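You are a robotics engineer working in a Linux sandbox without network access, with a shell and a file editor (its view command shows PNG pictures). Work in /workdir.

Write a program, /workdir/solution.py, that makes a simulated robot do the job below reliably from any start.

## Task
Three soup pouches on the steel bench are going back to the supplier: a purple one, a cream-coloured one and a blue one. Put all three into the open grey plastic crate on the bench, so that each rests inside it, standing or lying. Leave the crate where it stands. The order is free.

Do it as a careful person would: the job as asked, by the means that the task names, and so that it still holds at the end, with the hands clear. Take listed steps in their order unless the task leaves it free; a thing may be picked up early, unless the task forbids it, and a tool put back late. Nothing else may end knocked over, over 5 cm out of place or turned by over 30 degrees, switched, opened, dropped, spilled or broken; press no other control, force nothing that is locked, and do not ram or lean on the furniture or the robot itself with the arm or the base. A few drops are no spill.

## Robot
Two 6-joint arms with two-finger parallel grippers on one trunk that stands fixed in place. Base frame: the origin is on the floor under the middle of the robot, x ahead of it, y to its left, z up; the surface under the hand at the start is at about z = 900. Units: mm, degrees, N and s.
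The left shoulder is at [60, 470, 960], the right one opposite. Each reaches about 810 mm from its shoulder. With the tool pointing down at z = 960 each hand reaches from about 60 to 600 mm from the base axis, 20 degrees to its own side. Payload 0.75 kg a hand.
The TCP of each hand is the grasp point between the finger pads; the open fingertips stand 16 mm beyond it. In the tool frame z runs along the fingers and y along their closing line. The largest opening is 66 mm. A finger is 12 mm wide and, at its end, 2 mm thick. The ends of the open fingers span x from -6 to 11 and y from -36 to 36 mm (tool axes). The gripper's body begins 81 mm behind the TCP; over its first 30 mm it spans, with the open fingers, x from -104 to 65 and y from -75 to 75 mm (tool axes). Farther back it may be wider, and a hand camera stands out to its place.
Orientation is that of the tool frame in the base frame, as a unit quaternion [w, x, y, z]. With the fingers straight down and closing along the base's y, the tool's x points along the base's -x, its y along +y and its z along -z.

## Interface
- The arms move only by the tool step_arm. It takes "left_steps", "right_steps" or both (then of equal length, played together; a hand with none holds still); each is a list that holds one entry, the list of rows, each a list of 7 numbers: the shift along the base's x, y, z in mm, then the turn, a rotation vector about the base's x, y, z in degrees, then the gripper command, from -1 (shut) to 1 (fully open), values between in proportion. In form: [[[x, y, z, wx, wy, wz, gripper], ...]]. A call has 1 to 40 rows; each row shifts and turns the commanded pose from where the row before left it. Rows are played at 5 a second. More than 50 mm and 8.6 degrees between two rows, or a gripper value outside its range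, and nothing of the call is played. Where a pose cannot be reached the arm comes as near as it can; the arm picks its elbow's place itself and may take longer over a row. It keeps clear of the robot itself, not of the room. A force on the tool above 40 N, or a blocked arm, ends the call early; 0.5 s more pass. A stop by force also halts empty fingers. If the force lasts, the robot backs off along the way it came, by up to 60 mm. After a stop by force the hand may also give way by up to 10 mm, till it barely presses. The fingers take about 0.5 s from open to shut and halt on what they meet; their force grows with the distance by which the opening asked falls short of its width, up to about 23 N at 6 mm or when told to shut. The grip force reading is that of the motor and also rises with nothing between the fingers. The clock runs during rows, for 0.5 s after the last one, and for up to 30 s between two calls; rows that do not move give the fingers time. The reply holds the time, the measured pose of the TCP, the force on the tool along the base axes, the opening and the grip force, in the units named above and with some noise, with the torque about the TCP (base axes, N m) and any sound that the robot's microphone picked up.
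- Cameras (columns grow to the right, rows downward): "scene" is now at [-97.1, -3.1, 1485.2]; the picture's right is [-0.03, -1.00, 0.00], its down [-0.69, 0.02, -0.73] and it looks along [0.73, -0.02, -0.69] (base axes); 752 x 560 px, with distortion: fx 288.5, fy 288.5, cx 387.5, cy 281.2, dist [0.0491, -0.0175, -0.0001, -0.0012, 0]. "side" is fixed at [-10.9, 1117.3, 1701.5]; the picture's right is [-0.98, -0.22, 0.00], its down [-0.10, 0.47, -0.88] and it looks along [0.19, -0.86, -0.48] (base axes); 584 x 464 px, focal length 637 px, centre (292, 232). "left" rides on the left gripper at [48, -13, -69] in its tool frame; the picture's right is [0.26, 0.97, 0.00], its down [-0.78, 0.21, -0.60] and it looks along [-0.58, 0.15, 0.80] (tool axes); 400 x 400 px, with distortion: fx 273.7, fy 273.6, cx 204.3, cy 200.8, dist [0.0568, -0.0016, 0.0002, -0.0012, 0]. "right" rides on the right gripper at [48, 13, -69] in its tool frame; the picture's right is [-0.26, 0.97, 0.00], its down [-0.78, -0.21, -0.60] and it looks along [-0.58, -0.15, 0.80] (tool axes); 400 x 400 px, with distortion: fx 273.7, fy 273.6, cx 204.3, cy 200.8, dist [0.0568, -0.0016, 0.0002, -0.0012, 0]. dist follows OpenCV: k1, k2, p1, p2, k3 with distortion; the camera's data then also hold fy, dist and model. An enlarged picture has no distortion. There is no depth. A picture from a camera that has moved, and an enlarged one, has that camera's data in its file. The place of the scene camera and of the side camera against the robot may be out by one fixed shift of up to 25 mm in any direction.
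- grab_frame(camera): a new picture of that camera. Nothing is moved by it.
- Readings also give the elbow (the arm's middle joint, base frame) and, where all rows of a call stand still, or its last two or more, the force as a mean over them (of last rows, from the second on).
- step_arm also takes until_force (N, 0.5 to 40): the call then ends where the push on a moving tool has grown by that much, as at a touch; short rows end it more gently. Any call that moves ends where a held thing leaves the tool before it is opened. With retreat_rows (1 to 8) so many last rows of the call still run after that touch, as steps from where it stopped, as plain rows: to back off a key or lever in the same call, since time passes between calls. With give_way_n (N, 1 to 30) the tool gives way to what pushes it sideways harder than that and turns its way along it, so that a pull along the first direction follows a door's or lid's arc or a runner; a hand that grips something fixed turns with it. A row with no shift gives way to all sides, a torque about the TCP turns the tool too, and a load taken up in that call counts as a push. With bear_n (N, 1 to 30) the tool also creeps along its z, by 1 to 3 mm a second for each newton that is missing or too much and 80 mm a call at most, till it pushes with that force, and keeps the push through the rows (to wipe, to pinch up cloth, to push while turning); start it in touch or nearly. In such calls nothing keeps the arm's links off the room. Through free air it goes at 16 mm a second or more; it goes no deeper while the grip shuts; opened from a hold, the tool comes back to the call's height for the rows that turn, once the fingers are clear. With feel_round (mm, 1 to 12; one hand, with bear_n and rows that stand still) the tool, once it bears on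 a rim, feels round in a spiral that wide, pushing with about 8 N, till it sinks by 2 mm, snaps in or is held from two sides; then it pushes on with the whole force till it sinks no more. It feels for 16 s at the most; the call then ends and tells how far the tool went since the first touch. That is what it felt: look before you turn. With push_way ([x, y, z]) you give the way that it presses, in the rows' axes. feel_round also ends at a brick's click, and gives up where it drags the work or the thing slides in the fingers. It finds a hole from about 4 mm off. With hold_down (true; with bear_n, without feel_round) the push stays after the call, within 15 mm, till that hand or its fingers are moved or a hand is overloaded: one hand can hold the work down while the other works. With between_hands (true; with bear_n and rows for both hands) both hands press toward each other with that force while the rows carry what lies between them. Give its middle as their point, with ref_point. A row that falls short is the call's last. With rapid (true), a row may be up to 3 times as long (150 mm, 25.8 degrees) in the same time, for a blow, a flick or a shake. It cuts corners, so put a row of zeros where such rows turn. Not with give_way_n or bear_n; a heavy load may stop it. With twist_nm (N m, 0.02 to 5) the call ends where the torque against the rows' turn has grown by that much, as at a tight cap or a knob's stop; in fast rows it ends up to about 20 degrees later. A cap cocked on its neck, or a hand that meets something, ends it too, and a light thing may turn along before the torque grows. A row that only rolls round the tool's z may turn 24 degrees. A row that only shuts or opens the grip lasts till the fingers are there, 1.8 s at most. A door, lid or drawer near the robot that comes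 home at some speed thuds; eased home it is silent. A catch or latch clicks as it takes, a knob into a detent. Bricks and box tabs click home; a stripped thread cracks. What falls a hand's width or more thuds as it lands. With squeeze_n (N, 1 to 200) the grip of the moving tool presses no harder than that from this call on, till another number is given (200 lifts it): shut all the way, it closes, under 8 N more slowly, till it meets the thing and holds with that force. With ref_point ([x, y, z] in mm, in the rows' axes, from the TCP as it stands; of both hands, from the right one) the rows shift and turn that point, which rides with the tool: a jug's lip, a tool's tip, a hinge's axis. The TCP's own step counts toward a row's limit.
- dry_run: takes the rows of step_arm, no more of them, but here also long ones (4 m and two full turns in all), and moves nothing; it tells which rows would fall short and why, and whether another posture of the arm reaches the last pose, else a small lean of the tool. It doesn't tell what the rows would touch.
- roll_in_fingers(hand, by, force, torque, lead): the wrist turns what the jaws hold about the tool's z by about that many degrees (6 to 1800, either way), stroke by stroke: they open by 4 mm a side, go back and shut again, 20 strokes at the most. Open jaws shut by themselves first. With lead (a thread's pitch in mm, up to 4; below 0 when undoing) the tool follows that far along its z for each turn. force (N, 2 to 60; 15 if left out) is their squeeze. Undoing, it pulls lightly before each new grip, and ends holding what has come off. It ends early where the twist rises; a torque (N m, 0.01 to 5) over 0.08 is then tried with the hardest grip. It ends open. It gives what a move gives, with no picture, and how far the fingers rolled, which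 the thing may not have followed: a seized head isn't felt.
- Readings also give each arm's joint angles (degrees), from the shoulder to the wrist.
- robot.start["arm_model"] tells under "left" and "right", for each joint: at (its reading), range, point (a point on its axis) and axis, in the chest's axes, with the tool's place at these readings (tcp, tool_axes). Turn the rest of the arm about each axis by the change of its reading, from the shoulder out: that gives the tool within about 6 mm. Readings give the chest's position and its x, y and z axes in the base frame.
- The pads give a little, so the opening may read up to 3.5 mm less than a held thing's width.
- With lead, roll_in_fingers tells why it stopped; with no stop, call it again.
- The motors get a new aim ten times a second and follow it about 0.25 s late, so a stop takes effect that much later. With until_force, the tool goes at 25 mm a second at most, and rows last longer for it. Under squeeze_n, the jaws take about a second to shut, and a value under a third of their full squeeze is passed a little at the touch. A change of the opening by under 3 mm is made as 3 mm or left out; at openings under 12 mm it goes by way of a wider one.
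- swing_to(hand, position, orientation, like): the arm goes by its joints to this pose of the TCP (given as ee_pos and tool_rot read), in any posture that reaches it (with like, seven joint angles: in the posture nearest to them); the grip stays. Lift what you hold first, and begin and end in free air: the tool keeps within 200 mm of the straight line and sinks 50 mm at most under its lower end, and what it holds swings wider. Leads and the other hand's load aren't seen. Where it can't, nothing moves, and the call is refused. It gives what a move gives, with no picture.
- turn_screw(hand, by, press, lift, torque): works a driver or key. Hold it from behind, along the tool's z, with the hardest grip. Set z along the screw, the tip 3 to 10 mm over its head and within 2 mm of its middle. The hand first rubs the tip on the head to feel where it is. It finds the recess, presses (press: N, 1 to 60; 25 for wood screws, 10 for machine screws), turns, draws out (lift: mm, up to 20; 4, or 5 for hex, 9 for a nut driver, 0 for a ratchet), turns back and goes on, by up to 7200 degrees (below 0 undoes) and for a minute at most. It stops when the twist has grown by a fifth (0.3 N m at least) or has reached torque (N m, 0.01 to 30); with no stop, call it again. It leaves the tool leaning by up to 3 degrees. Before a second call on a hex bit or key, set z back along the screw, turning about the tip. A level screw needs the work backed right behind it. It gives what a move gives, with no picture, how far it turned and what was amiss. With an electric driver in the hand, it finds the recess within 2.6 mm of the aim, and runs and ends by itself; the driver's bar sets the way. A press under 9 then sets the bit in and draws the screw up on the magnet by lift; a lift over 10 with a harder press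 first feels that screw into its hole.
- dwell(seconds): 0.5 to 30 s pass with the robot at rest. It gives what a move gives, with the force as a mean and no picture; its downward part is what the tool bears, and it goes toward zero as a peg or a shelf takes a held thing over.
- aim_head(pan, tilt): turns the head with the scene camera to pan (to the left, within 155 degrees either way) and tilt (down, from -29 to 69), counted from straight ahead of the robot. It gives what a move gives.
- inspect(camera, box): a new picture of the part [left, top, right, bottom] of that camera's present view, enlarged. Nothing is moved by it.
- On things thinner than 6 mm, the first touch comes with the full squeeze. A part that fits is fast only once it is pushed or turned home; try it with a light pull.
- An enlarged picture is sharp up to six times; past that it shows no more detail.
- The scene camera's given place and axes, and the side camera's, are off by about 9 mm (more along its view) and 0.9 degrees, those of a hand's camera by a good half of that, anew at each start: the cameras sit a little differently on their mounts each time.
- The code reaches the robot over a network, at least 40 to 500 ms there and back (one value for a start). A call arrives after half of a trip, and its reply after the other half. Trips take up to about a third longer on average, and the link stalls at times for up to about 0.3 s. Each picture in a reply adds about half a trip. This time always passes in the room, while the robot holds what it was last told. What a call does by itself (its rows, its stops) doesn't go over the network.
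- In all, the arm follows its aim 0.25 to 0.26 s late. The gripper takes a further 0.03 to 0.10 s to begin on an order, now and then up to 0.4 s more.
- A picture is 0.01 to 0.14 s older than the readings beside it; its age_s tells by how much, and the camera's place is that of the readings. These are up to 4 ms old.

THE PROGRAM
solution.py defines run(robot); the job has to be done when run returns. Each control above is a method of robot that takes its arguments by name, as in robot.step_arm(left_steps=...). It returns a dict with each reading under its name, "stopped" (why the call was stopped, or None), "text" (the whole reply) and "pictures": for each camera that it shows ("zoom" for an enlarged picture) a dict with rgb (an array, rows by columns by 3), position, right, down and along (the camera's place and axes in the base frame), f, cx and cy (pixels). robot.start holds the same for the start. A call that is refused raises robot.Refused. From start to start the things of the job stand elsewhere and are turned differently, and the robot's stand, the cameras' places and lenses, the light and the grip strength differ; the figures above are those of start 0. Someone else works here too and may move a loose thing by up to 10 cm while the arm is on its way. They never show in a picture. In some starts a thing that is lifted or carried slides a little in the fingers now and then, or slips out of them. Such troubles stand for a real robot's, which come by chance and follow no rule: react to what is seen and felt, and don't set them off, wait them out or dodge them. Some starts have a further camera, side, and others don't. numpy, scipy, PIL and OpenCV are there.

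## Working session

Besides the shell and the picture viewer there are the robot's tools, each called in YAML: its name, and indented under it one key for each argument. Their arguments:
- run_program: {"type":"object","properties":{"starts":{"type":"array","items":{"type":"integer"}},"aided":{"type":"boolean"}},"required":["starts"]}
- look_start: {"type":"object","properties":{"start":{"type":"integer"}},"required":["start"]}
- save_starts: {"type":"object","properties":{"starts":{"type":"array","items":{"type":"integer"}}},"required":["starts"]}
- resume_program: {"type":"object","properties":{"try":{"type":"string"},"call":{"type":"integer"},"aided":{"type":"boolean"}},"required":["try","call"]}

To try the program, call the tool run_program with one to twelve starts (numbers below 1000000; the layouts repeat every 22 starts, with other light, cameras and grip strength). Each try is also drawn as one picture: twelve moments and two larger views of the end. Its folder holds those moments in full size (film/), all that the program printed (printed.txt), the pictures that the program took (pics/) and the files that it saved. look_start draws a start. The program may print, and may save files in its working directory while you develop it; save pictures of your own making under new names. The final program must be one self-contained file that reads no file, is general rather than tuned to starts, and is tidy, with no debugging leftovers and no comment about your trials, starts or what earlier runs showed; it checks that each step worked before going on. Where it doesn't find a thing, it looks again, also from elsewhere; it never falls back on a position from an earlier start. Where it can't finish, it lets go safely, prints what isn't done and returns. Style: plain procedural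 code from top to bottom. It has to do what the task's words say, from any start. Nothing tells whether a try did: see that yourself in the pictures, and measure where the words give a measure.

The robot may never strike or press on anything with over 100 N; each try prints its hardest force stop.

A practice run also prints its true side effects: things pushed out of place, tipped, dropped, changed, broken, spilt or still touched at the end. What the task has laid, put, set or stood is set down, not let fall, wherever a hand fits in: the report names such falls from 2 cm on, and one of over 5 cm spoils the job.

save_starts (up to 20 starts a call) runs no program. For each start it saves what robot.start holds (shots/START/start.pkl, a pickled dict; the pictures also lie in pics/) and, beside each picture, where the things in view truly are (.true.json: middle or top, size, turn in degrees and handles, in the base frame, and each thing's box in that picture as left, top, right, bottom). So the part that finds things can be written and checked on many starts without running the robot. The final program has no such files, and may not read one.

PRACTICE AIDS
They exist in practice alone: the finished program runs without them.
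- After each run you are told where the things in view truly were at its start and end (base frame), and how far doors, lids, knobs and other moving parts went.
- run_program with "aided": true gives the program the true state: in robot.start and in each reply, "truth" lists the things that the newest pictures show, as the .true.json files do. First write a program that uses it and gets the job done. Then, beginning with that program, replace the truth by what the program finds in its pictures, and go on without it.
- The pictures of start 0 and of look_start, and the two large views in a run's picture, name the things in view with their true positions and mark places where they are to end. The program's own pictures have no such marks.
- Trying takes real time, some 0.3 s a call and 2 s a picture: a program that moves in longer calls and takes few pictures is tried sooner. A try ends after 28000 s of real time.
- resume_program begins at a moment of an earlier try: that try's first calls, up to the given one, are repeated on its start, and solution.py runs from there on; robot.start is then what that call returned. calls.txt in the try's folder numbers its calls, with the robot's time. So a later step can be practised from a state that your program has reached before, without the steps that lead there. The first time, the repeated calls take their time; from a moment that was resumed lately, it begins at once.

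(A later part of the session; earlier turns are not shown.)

run_program:
  starts: [2,5]
  aided: true

```text
start 2: the program ran to its end; ended at 243 s after 106 calls; force stops 0; side effects: none; picture: runs/008_start2/film.png
truly, at the start (base frame, mm): pepper bisque pouch middle [396.0, 253.0, 1000.0], turned -3.0 degrees; returns crate middle [468.0, -23.0, 985.0], turned -87.0 degrees; spinach soup pouch middle [423.0, -394.0, 1000.0], turned 73.0 degrees; broccoli soup pouch middle [411.0, 377.0, 993.0], turned -107.0 degrees; thermometer key middle [580.0, 470.0, 919.0], slid to -0.0 (shut 0.0, open 2.0); sponge middle [578.0, -440.0, 916.0]; probe thermometer middle [580.0, 380.0, 909.0], turned -90.0 degrees; tub lid middle [595.0, 620.0, 904.0], turned -90.0 degrees; printer switch middle [670.0, 430.0, 918.0], turned to -24.0 degrees (shut -24.0, open 24.0); feed key middle [699.0, 445.0, 954.0], slid to -0.0 (shut 0.0, open 2.0)
truly, at the end (base frame, mm): pepper bisque pouch middle [407.0, 21.0, 1012.0], turned -80.0 degrees; returns crate middle [468.0, -23.0, 985.0], turned -87.0 degrees; spinach soup pouch middle [480.0, -115.0, 1012.0], turned 16.0 degrees; broccoli soup pouch middle [507.0, 31.0, 1005.0], turned -49.0 degrees
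truly, parts that move: thermometer key slides from 0 (shut) to 2 (open) mm: -0 at the start, -0 to -0 on the way, -0 at the end; printer switch turns from -24 (shut) to 24 (open) degrees: -24 at the start, -24 to -24 on the way, -24 at the end; feed key slides from 0 (shut) to 2 (open) mm: -0 at the start, -0 to -0 on the way, -0 at the end; print key slides from 0 (shut) to 2 (open) mm: -0 at the start, -0 to -0 on the way, -0 at the end; top bench drawer unit drawer slides from 0 (shut) to 635 (open) mm: 0 at the start, 0 to 0 on the way, 0 at the end; soup kettle heat dial turns from 210 (shut) to 0 (open) degrees: 140 at the start, 140 to 140 on the way, 140 at the end
5  touch   purple (408 27 1084 -80 48) w11.5 F20 | ahead 5 aside -3 down 71 dyaw 0 tilt 1 foot 912
t165  gone    purple (405 50 1158 -80 47) w65.9 F8 | ahead 28 aside -3 down 146 dyaw 0 tilt 0 foot 912
t174  crate    s0.75 err(-6 -4 0)
t174  check   cream s1.23 (413 -397 900 72 0) err(-10 -3 0 -1) tilt0
t174  check   purple s0.98 (404 18 912 -81 0) err(-3 -3 0 -1) tilt0
t174  check   blue s0.64 (504 27 912 -50 0) err(-3 -4 0 -1) tilt0
t174  check   blue s1.01 (774 -758 929 273 95) err(174 -794 -84 -38) tilt0
t174  world    cream(413 -397 900 72 0) purple(404 18 912 -81 0) blue(774 -758 929 273 95) shift(-6 -1 22)
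t188  look    cream s0.97 (354 -430 1139 30 0) change(7 16 -5 3 -1 -1) err(-3 13 -5 2) tilt0
t188  plan    cream (421 -377 1058 75 20)(471 -122 1256 22 55)(473 -119 1070 22 48) room 52
t200  crate    s0.75 err(-4 0 0)
t200  check   cream s1.18 (415 -392 900 72 0) err(-8 2 0 -1) tilt0
t200  pre     cream s1.18 moved 0
t205  shut    cream (424 -378 1055 75 20) w14.4 F14 | ahead -16 aside 1 down 55 dyaw -3 tilt 0 foot 900
t207  lift    cream (420 -378 1085 75 20) w14.4 F16 | ahead -16 aside 2 down 55 dyaw -3 tilt 0 foot 930
t212  way      (451 -288 1263 19 39) w14.0 F28 | ahead 4 aside -4 down 58 dyaw -3 tilt 19 foot 1084
t214  way      (459 -225 1282 19 45) w14.0 F31 | ahead 9 aside -5 down 58 dyaw -4 tilt 25 foot 1099
t217  way      (472 -120 1256 22 53) w14.0 F30 | ahead 4 aside -4 down 60 dyaw -4 tilt 15 foot 1078
t217  crate    s0.72 err(-3 0 -1)
t217  held    cream s0.80 change(-7 -7 1 -4 -15 -1) (472 -120 1256 22 53) w14.0 F30 | ahead 4 aside -4 down 60 dyaw -4 tilt 15 foot 1078
t221  descend cream (485 -103 1170 22 49) w14.0 F29 | ahead -1 aside -5 down 60 dyaw -4 tilt 11 foot 996
t224  descend cream (481 -107 1089 22 45) w12.2 F23 | ahead -5 aside -4 down 65 dyaw -4 tilt 6 foot 915
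t225  step     went 4.7 above 6 foot 911
t226  step     went 0.2 above 6 foot 911
t226  touch   cream (482 -108 1084 22 47) w12.2 F22 | ahead -6 aside -4 down 65 dyaw -4 tilt 6 foot 911
t235  gone    cream (459 -116 1161 22 46) w65.9 F6 | ahead 20 aside -7 down 149 dyaw -6 tilt 0 foot 912
t242  crate    s0.68 err(-4 0 -1)
t242  check   cream s0.74 (475 -115 912 15 0) err(-5 0 0 -1) tilt0
t242  check   purple s0.98 (405 22 912 -81 0) err(-2 1 0 -1) tilt0
t242  check   blue s1.01 (775 -753 929 273 95) err(176 -789 -84 -38) tilt0
t242  world    cream(475 -115 912 15 0) purple(405 22 912 -81 0) blue(775 -753 929 273 95) shift(-4 3 22)
Not done: not in the crate: blue

start 5: the program ran to its end; ended at 177 s after 78 calls; force stops 0; side effects: none; picture: runs/008_start5/film.png
truly, at the start (base frame, mm): pepper bisque pouch middle [425.0, 223.0, 1000.0], turned -176.0 degrees; returns crate middle [434.0, -59.0, 985.0], turned -179.0 degrees; spinach soup pouch middle [479.0, -343.0, 1000.0], turned -6.0 degrees; broccoli soup pouch middle [389.0, 349.0, 993.0], turned -156.0 degrees; thermometer key middle [580.0, 470.0, 919.0], slid to -0.0 (shut 0.0, open 2.0); sponge middle [578.0, -440.0, 916.0]; probe thermometer middle [580.0, 380.0, 909.0], turned -90.0 degrees; tub lid middle [595.0, 620.0, 904.0], turned -90.0 degrees; printer switch middle [670.0, 430.0, 918.0], turned to -24.0 degrees (shut -24.0, open 24.0); feed key middle [699.0, 445.0, 954.0], slid to -0.0 (shut 0.0, open 2.0)
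truly, at the end (base frame, mm): pepper bisque pouch middle [389.0, -6.0, 1012.0], turned 159.0 degrees; returns crate middle [434.0, -59.0, 985.0], turned -179.0 degrees; spinach soup pouch middle [382.0, -106.0, 1012.0], turned 0.0 degrees; broccoli soup pouch middle [389.0, 349.0, 993.0], turned -156.0 degrees
truly, parts that move: thermometer key slides from 0 (shut) to 2 (open) mm: -0 at the start, -0 to -0 on the way, -0 at the end; printer switch turns from -24 (shut) to 24 (open) degrees: -24 at the start, -24 to -24 on the way, -24 at the end; feed key slides from 0 (shut) to 2 (open) mm: -0 at the start, -0 to -0 on the way, -0 at the end; print key slides from 0 (shut) to 2 (open) mm: -0 at the start, -0 to -0 on the way, -0 at the end; top bench drawer unit drawer slides from 0 (shut) to 635 (open) mm: 0 at the start, 0 to 0 on the way, 0 at the end; soup kettle heat dial turns from 210 (shut) to 0 (open) degrees: 140 at the start, 140 to 140 on the way, 140 at the end
w -1 tilt 0 foot 912
t102  crate    s0.80 err(1 -7 0)
t102  check   cream s0.83 (479 -351 900 -6 0) err(0 -8 0 0) tilt0
t102  check   purple s0.53 (399 -14 912 -22 0) err(10 -8 0 -1) tilt0
t102  check   purple s0.57 (563 37 941 272 95) err(74 39 -80 -67) tilt0
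t102  check   blue s0.93 (791 -722 929 273 95) err(309 -1076 -72 69) tilt0
t102  world    cream(479 -351 900 -6 0) purple(399 -14 912 -22 0) blue(791 -722 929 273 95) shift(-16 -1 24)
t114  look    cream s0.97 (425 -390 1139 36 0) change(2 14 -12 0 3 5) err(2 6 -12 0) tilt0
t114  plan    cream (485 -337 1058 -6 20)(396 -119 1256 -2 58)(400 -120 1070 -2 48) room 51
t126  crate    s0.81 err(2 -1 0)
t126  check   cream s0.84 (479 -345 900 -6 0) err(0 -2 0 0) tilt0
t126  pre     cream s0.84 moved 1
t132  shut    cream (483 -338 1056 -6 18) w12.5 F6 | ahead -4 aside 0 down 55 dyaw 0 tilt 2 foot 900
t134  lift    cream (484 -338 1085 -6 19) w12.5 F18 | ahead -4 aside 0 down 56 dyaw -1 tilt 2 foot 928
t138  way      (437 -266 1263 -3 41) w12.2 F27 | ahead 3 aside 4 down 51 dyaw -2 tilt 8 foot 1101
t139  way      (420 -210 1282 -1 48) w12.2 F5 | ahead 4 aside 5 down 50 dyaw -2 tilt 11 foot 1119
t142  way      (396 -116 1258 -2 57) w12.2 F28 | ahead 1 aside 9 down 47 dyaw -1 tilt 11 foot 1097
t142  crate    s0.78 err(2 -1 0)
t142  held    cream s0.48 change(9 4 3 -1 -7 -2) (396 -116 1258 -2 57) w12.2 F28 | ahead 1 aside 9 down 47 dyaw -1 tilt 11 foot 1097
t147  descend cream (389 -112 1179 -2 53) w12.2 F23 | ahead -1 aside 11 down 48 dyaw 1 tilt 7 foot 1021
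t150  descend cream (389 -117 1092 -2 47) w12.2 F19 | ahead -7 aside 13 down 49 dyaw 2 tilt 2 foot 942
t151  step     went 7.4 above 17 foot 935
t152  step     went 8.6 above 8 foot 926
t154  step     went 7.1 above 1 foot 918
t155  step     went 7.2 above -6 foot 912
t156  step     went 0.1 above -6 foot 912
t156  touch   cream (389 -121 1062 -2 48) w12.2 F16 | ahead -7 aside 17 down 50 dyaw 2 tilt 1 foot 912
t165  gone    cream (367 -119 1150 -2 48) w66.1 F7 | ahead 15 aside 13 down 138 dyaw 2 tilt 0 foot 912
t171  crate    s0.72 err(2 -1 0)
t171  check   cream s0.72 (384 -107 912 -2 0) err(2 -1 0 -2) tilt0
t171  check   purple s0.52 (398 -8 912 -20 0) err(9 -2 0 1) tilt0
t171  check   purple s0.57 (564 29 941 272 95) err(75 32 -80 -67) tilt0
t171  check   blue s0.93 (792 -717 929 273 95) err(310 -1070 -72 69) tilt0
t171  world    cream(384 -107 912 -2 0) purple(398 -8 912 -20 0) blue(792 -717 929 273 95) shift(-15 5 24)
Not done: not in the crate: blue
```

```bash
cd /workdir/dev && cat p1_head.py p2_vision.py
```

```text
"""Stands the three soup pouches in the crate, one by one.

The scene camera finds the crate and the pouches, and a hand's camera sights each pouch from close by.
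A pouch is pinched below the middle of its top seam. It hangs upright from the fingertips while the
tool leans in the pouch's plane, which gives the arm the reach to get over the crate's rim.

Lengths are in mm and angles in radians, all in the base frame.
A hand's pose is [x, y, z, heading, lean]: the place of the fingertips, the compass direction that
the tool leans toward, and its angle from straight down.
A pouch's place is [x, y, z, yaw, pitch, roll], taken at the middle of its foot.
The crate's place is [x, y, yaw].
"""
import cv2
import numpy as np
from scipy.optimize import differential_evolution
from scipy.spatial.transform import Rotation

DEG = np.pi / 180
BENCH = 900.0
POUCH_SIZE = {"purple": (160.0, 200.0), "cream": (160.0, 200.0), "blue": (130.0, 186.0)}  # length, height
POUCH_COLOUR = {"purple": (1.35, 1, 1.68), "cream": (1.105, 1, 0.77), "blue": (0.64, 1, 1.65)}  # R : G : B
POUCH_THICKNESS = 58.0
POUCH_TAPER = 0.25  # thickness gained for each mm below the top seam
CRATE_OUTER = np.array([200.0, 150.0])  # half sizes at the rim
CRATE_INNER = np.array([190.0, 140.0])
CRATE_POST = 20.0  # in each inner corner
CRATE_FLOOR = BENCH + 12
CRATE_RIM = BENCH + 170

TIP = 14.0  # the fingers touch a pouch this far beyond the TCP
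GRIP_DEPTH = 42.0  # below the pouch's top edge
GRIP_AHEAD = 4.0  # beyond its middle, as the near corners of leaning fingertips touch first
PICK_LEAN = 20 * DEG
SET_LEAN = 48 * DEG
RIM_MARGIN = 28.0
STRETCH_LEFT = 32.0  # an arm that is straighter reads its own friction as a large force
SAG = 12.0  # how far a loaded arm may hang below its command
OPEN, SHUT = 1.0, -1.0
HEAD_TILT = 45


# ---------------------------------------------------------------- geometry

def wrap(angle, period=2 * np.pi):
    return (angle + period / 2) % period - period / 2


def direction(heading):
    return np.stack([np.cos(heading), np.sin(heading)], -1)


def flat_axes(yaw):
    """Rows: the directions ahead and to the left."""
    return np.array([direction(yaw), direction(yaw + np.pi / 2)])


def in_crate_axes(crate, points):
    return (points[..., :2] - crate[:2]) @ flat_axes(crate[2]).T


def over_crate(crate, points):
    return (abs(in_crate_axes(crate, points)) < CRATE_INNER).all(-1)


def placed(points, places):
    """The points of a thing's own frame, once for each of its places [x, y, z, yaw, pitch, roll]."""
    axes = Rotation.from_euler("ZYX", places[:, 3:]).as_matrix()
    return points @ axes.transpose(0, 2, 1) + places[:, None, :3]


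def search(cost, bounds, rounds):
    """The least of a cost that takes many candidates at once, one to a row."""
    found = differential_evolution(lambda v: cost(np.atleast_2d(v.T)), bounds, popsize=10, maxiter=rounds, tol=1e-4,
                                   vectorized=True, updating="deferred", polish=False, seed=0)
    return found.x


def refine(score, span, rounds):
    """The change within +-span that scores best, and that score."""
    span = np.maximum(span, 1e-9)
    change = search(lambda v: -score(v), list(zip(-span, span)), rounds)
    return change, score(change[None])[0]


def best_of(fits):
    return max(fits, key=lambda fit: fit[1])


# ---------------------------------------------------------------- cameras

def camera_axes(picture):
    return np.array([picture["right"], picture["down"], picture["along"]])


def project(picture, points):
    x, y, depth = np.moveaxis((points - picture["position"]) @ camera_axes(picture).T, -1, 0)
    x, y = x / np.maximum(depth, 10), y / np.maximum(depth, 10)
    k1, k2, p1, p2, k3 = picture.get("dist", np.zeros(5))
    r2 = np.minimum(x * x + y * y, 3)
    radial = 1 + r2 * (k1 + r2 * (k2 + r2 * k3))
    u = x * radial + 2 * p1 * x * y + p2 * (r2 + 2 * x * x)
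    v = y * radial + 2 * p2 * x * y + p1 * (r2 + 2 * y * y)
    return np.stack([picture["cx"] + picture["f"] * u, picture["cy"] + picture.get("fy", picture["f"]) * v], -1)


def pixels_per_mm(picture, point):
    return picture["f"] / max((point - picture["position"]) @ picture["along"], 50)


def sample(image, pixels):
    return cv2.remap(image, pixels.astype(np.float32), None, cv2.INTER_LINEAR, borderMode=cv2.BORDER_REPLICATE)


def top_view(picture, image, height, yaw, cell):
    """The image as seen from above on a level plane over the bench, and the place of each of its cells."""
    steps = np.arange(-720, 720, cell, dtype=float)
    grid = np.stack(np.meshgrid(steps, steps), -1) @ flat_axes(yaw) + [420, 0]
    return sample(image, project(picture, np.insert(grid, 2, height, axis=-1))), grid


def corrected(picture, mount):
    """A picture of the scene camera with the error of its mount taken out."""
    right, down, along = mount["turn"] @ camera_axes(picture)
    return {**picture, "position": picture["position"] + mount["shift"], "right": right, "down": down, "along": along}


def scene_picture(robot, world):
    world["picture"] = corrected(robot.grab_frame(camera="scene")["pictures"]["scene"], world["mount"])
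    return world["picture"]


def close_up(robot, world, point, radius):
    """An enlarged picture of what lies round the point, as the head now stands."""
    view = world["picture"]
    size = np.array(view["rgb"].shape[1::-1])
    half = np.minimum(radius * pixels_per_mm(view, point) * size / size[1], size / 2)
    middle = np.clip(project(view, point), half, size - half)
    box = [int(edge) for edge in (*(middle - half), *(middle + half))]
    return corrected(robot.inspect(camera="scene", box=box)["pictures"]["zoom"], world["mount"])


# ---------------------------------------------------------------- finding the crate

def brightness(picture):
    return np.log(picture["rgb"].mean(2, dtype=np.float32) + 20)


def rim_guesses(picture, scales):
    """Likely [x, y, yaw, scale] of the crate's bright rim, as seen on the plane where it ought to be."""
    cell, image, found = 3, brightness(picture), []
    for yaw in np.arange(0, 180, 2) * DEG:
        view, grid = top_view(picture, image, CRATE_RIM, yaw, cell)
        bands = []
        for across, run in ((view, 85), (view.T, 115)):
            across = cv2.blur(across, (2, 7))
            ridge = np.tanh((2 * across - np.roll(across, 3, 1) - np.roll(across, -3, 1)) / 0.08)
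            bands.append(cv2.blur(cv2.dilate(ridge, np.ones((1, 2))), (1, run)))
        for scale in scales:
            long, short = np.round((CRATE_OUTER + CRATE_INNER) / 2 * scale / cell).astype(int)
            sides = np.array([np.roll(bands[0], long, 1), np.roll(bands[0], -long, 1),
                              np.roll(bands[1].T, short, 0), np.roll(bands[1].T, -short, 0)])
            score = sides.mean(0) + sides.min(0)
            best = np.unravel_index(score.argmax(), score.shape)
            found.append([score[best], *grid[best], yaw, scale])
    found, guesses = np.array(sorted(found, reverse=True))[:, 1:], []
    while len(guesses) < 8:
        guesses.append(found[0])
        found = found[(abs(found - found[0]) > [8, 8, 3 * DEG, 0.02]).any(1)]
    return guesses


def square_edges(middle, half, height, shares):
    """Pairs of points just outside and just inside the edges of a level rectangle."""
    return [[[*(middle + normal * (half + step) + normal[::-1] * half * share), height] for step in (2.5, -2.5)]
            for normal in np.array([[1, 0], [-1, 0], [0, 1], [0, -1]]) for share in shares]


def fit_crate(picture, guess, calibrate):
    """Fits the rim and the floor's holes; gives [x, y, z, yaw, pitch, roll] of the rim's middle and a score up to 1.

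    The height and the slant are left free only to calibrate the camera.
    """
    shares = np.linspace(-0.88, 0.88, 25)
    rim = square_edges(0, CRATE_OUTER, 0, shares) + square_edges(0, CRATE_INNER, 0, shares)
    holes = [pair for x in np.arange(-3.5, 4) * 42.8 for y in np.arange(-2, 3) * 47.7
             for pair in square_edges(np.array([x, y]), 12.8, CRATE_FLOOR - CRATE_RIM, [0])]
    holes, guess = np.array(holes), np.array(guess)
    eye = np.append(flat_axes(guess[3]) @ (picture["position"] - guess[:3])[:2], picture["position"][2] - guess[2])
    at_rim = holes[:, 0] + (eye - holes[:, 0]) * holes[:, 0, 2:] / (holes[:, 0, 2:] - eye[2])
    points = np.concatenate([rim, holes[(abs(at_rim[:, :2]) < CRATE_INNER - 4).all(1)]]).reshape(-1, 3)
    image = cv2.GaussianBlur(brightness(picture), None, 0.6)
    ray = (guess[:3] - picture["position"]) / (guess[2] - picture["position"][2])

    def places(changes):
        return guess + changes + changes[:, 2:3] * [*ray[:2], 0, 0, 0, 0]

    def score(changes):
        values = sample(image, project(picture, placed(points, places(changes))))
        outer, inner, floor = np.split(np.tanh((values[:, ::2] - values[:, 1::2]) / 0.1), [100, 200], axis=1)
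        return (abs(outer).mean(1) + inner.mean(1) + floor.sum(1) / (floor.shape[1] + 10)) / 3

    change, best = refine(score, [8, 8, 12 * calibrate, 2.5 * DEG, 2.2 * DEG * calibrate, 2.2 * DEG * calibrate], 70)
    return places(change[None])[0], best


def calibrate_scene_camera(picture):
    """The mount's error, from the crate's known size and from its standing level on the bench; None without a crate."""
    eye, fits = picture["position"], []
    for x, y, yaw, scale in rim_guesses(picture, np.arange(0.89, 1.11, 0.015)):
        fits.append(fit_crate(picture, [*(eye + ([x, y, CRATE_RIM] - eye) / scale), yaw, 0, 0], True))
    for _ in range(2):
        fits.append(fit_crate(picture, best_of(fits)[0], True))
    place, score = best_of(fits)
    note("calibration", score=score)  # DEV
    if score < 0.7:
        return None
    level = (Rotation.from_euler("Z", place[3]) * Rotation.from_euler("ZYX", place[3:]).inv()).as_matrix()
    middle, axes = eye + level @ (place[:3] - eye), camera_axes(picture)
    mount = {"turn": axes @ level.T @ np.linalg.inv(axes), "shift": np.array([0, 0, CRATE_RIM - middle[2]]), "sightings": 0}
    return {"mount": mount, "crate": np.array([*middle[:2], place[3]]), "pouches": {}}


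def find_crate(picture, last):
    """The crate's place, tried first where it last stood; None if it isn't seen."""
    fits = [fit_crate(picture, [*last[:2], CRATE_RIM, last[2], 0, 0], False)]
    if fits[0][1] < 0.62:
        fits += [fit_crate(picture, [x, y, CRATE_RIM, yaw, 0, 0], False) for x, y, yaw, _ in rim_guesses(picture, [1])]
    place, score = best_of(fits)
    note("crate", score=score, crate=place)  # DEV
    return place[[0, 1, 3]] if score > 0.45 else None


# ---------------------------------------------------------------- finding a pouch

def pouch_shape(name):
    """Points on a pouch: lens-shaped at the foot, tapering to the top seam."""
    length, height = POUCH_SIZE[name]
    levels = [(0, 0.9, 1), (0.25, 0.92, 1.04), (0.45, 0.94, 0.89), (0.65, 0.97, 0.65), (1, 1, 0)]
    return np.array([[x * long * length / 2, side * thick * POUCH_THICKNESS / 2 * (1 - abs(x) ** 2.4) ** 0.8, up * height]
                     for up, long, thick in levels for side in (-1, 1)
                     for x in (-1, -0.9, -0.75, -0.5, -0.25, 0, 0.25, 0.5, 0.75, 0.9, 1)])


def colour_likeness(picture, name):
    """From 0 to 1 for each pixel, with the colour cast of the mostly grey room taken out."""
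    rgb = cv2.GaussianBlur(picture["rgb"].astype(np.float32), None, 0.7) + 12
    lit = (rgb[..., 1] >= min(70, np.median(rgb[..., 1]))) & (rgb.max(-1) <= max(255, np.median(rgb.max(-1))))
    rgb /= np.median((rgb / rgb[..., 1:2])[lit], 0)
    tint = rgb / rgb.mean(-1, keepdims=True) - 1
    wanted = np.array(POUCH_COLOUR[name]) / np.mean(POUCH_COLOUR[name]) - 1
    strength = tint @ wanted / (wanted @ wanted)
    stray = np.linalg.norm(tint - strength[..., None] * wanted, axis=-1)
    stray /= 0.02 + 0.2 * abs(strength) * np.linalg.norm(wanted)
    return np.float32(np.clip(np.minimum((strength - 0.1) / 0.4, (1.5 - strength) * 4), 0, 1) * np.exp(-stray ** 4 / 2))


def outline(pixels):
    """Evenly spaced points round the pixels' hull, the outward normals there, and the hull's length."""
    corners = cv2.convexHull(pixels.astype(np.float32))[:, 0]
    sides = np.roll(corners, -1, 0) - corners
    lengths = np.hypot(*sides.T) + 1e-6
    ends = np.cumsum(lengths)
    marks = (np.arange(96) + 0.5) / 96 * ends[-1]
    side = np.searchsorted(ends, marks)
    along = sides[side] / lengths[side, None]
    return corners[side] + along * (marks - ends[side] + lengths[side])[:, None], along[:, ::-1] * [1, -1], ends[-1]


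def outline_scorer(picture, name, near):
    """A function that tells how well the pouch's outline fits the picture's colours and edges at each of many places."""
    shape, scale = pouch_shape(name), pixels_per_mm(picture, near[:3] + [0, 0, 100])
    likeness = colour_likeness(picture, name)
    colours = [(cv2.GaussianBlur(likeness, None, blur * scale), 1.3 * blur * scale) for blur in (2, 6)]
    blur = max(0.8 * scale, 0.7)
    tones = cv2.GaussianBlur(np.log(picture["rgb"].astype(np.float32) + 20), None, blur)

    def score(places):
        points, normals, length = map(np.array, zip(*map(outline, project(picture, placed(shape, places)))))

        def step(image, way):
            return sample(image, points - way) - sample(image, points + way)

        colour = sum(step(image, reach * normals) for image, reach in colours) / 2
        across = np.linalg.norm(step(tones, 1.6 * blur * normals), axis=-1)
        along = np.linalg.norm(step(tones, 1.6 * blur * normals[..., ::-1] * [1, -1]), axis=-1)
        edge = np.maximum(across - along, 0) / (across + 0.12)
        return (colour + edge).mean(1) * np.sqrt(length / scale / 600)

    return score


def is_lying(places):
    return abs(places[..., 5]) > 45 * DEG


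def pouch_middle(name, place):
    return placed(np.array([[0, 0, POUCH_SIZE[name][1] / 2]]), place[None])[0, 0]


def resting(places, crate):
    """The places, brought down on the bench or the crate's floor."""
    places = places.copy()
    places[:, 2] = np.where(over_crate(crate, places), CRATE_FLOOR, BENCH) + is_lying(places) * POUCH_THICKNESS / 2
    return places


def fit_resting_pouch(score, crate, guess, reach, turn):
    change, best = refine(lambda v: score(resting(guess + v, crate)), [reach, reach, 0, turn, 0, 0], 50)
    return resting(guess + change[None], crate)[0], best


def check_pouch(robot, world, name, guess):
    """The resting pouch's place near the guess, from an enlarged picture, and its score."""
    picture = close_up(robot, world, pouch_middle(name, guess), 170)
    fit = fit_resting_pouch(outline_scorer(picture, name, guess), world["crate"], guess, 25, 15 * DEG)
    note("check", name=name, pic=picture, guess=guess, place=fit[0], score=fit[1])  # DEV
    return fit


def search_pouch(world, name):
    """The likeliest place of the pouch, standing or lying, tried at the largest patches of its colour; or None."""
    picture, crate = world["picture"], world["crate"]
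    likeness = np.pad(colour_likeness(picture, name)[1:-1, 1:-1], 1)
    view, grid = top_view(picture, likeness, BENCH + 70, 0, 6)
    view = cv2.GaussianBlur(view * (abs(grid[..., 0] - 420) < 330), None, 6)
    peaks = np.argwhere((view == cv2.dilate(view, np.ones((17, 17)))) & (view > 0.03))
    fits = []
    for peak in sorted(map(tuple, peaks), key=lambda peak: -view[peak])[:3]:
        score = outline_scorer(picture, name, np.append(grid[peak], BENCH))
        guesses = [[*grid[peak], BENCH, yaw, 0, 0] for yaw in np.arange(0, 180, 60) * DEG]
        guesses += [[*(grid[peak] + 70 * direction(yaw + np.pi / 2)), BENCH, yaw, 0, 95 * DEG]
                    for yaw in np.arange(0, 360, 60) * DEG]
        fits += [fit_resting_pouch(score, crate, np.array(guess), 100, 35 * DEG) for guess in guesses]
    return best_of(fits)[0] if fits else None


def fit_pouch_by_hand(picture, name, place, tips, spread):
    """How the pouch differs from the place, with its pitch and roll taken as turns about the fingertips; and a score."""
    score = outline_scorer(picture, name, place)

    def likely(changes):
        places = place + changes
        slant = Rotation.from_euler("ZYX", places[:, 3:]) * Rotation.from_euler("Z", -places[:, 3:4])
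        places[:, :3] = tips + slant.apply(places[:, :3] - tips)
        return score(places) - 0.01 * ((changes / spread) ** 2).sum(1)

    return refine(likely, 3 * np.array(spread), 150)
```

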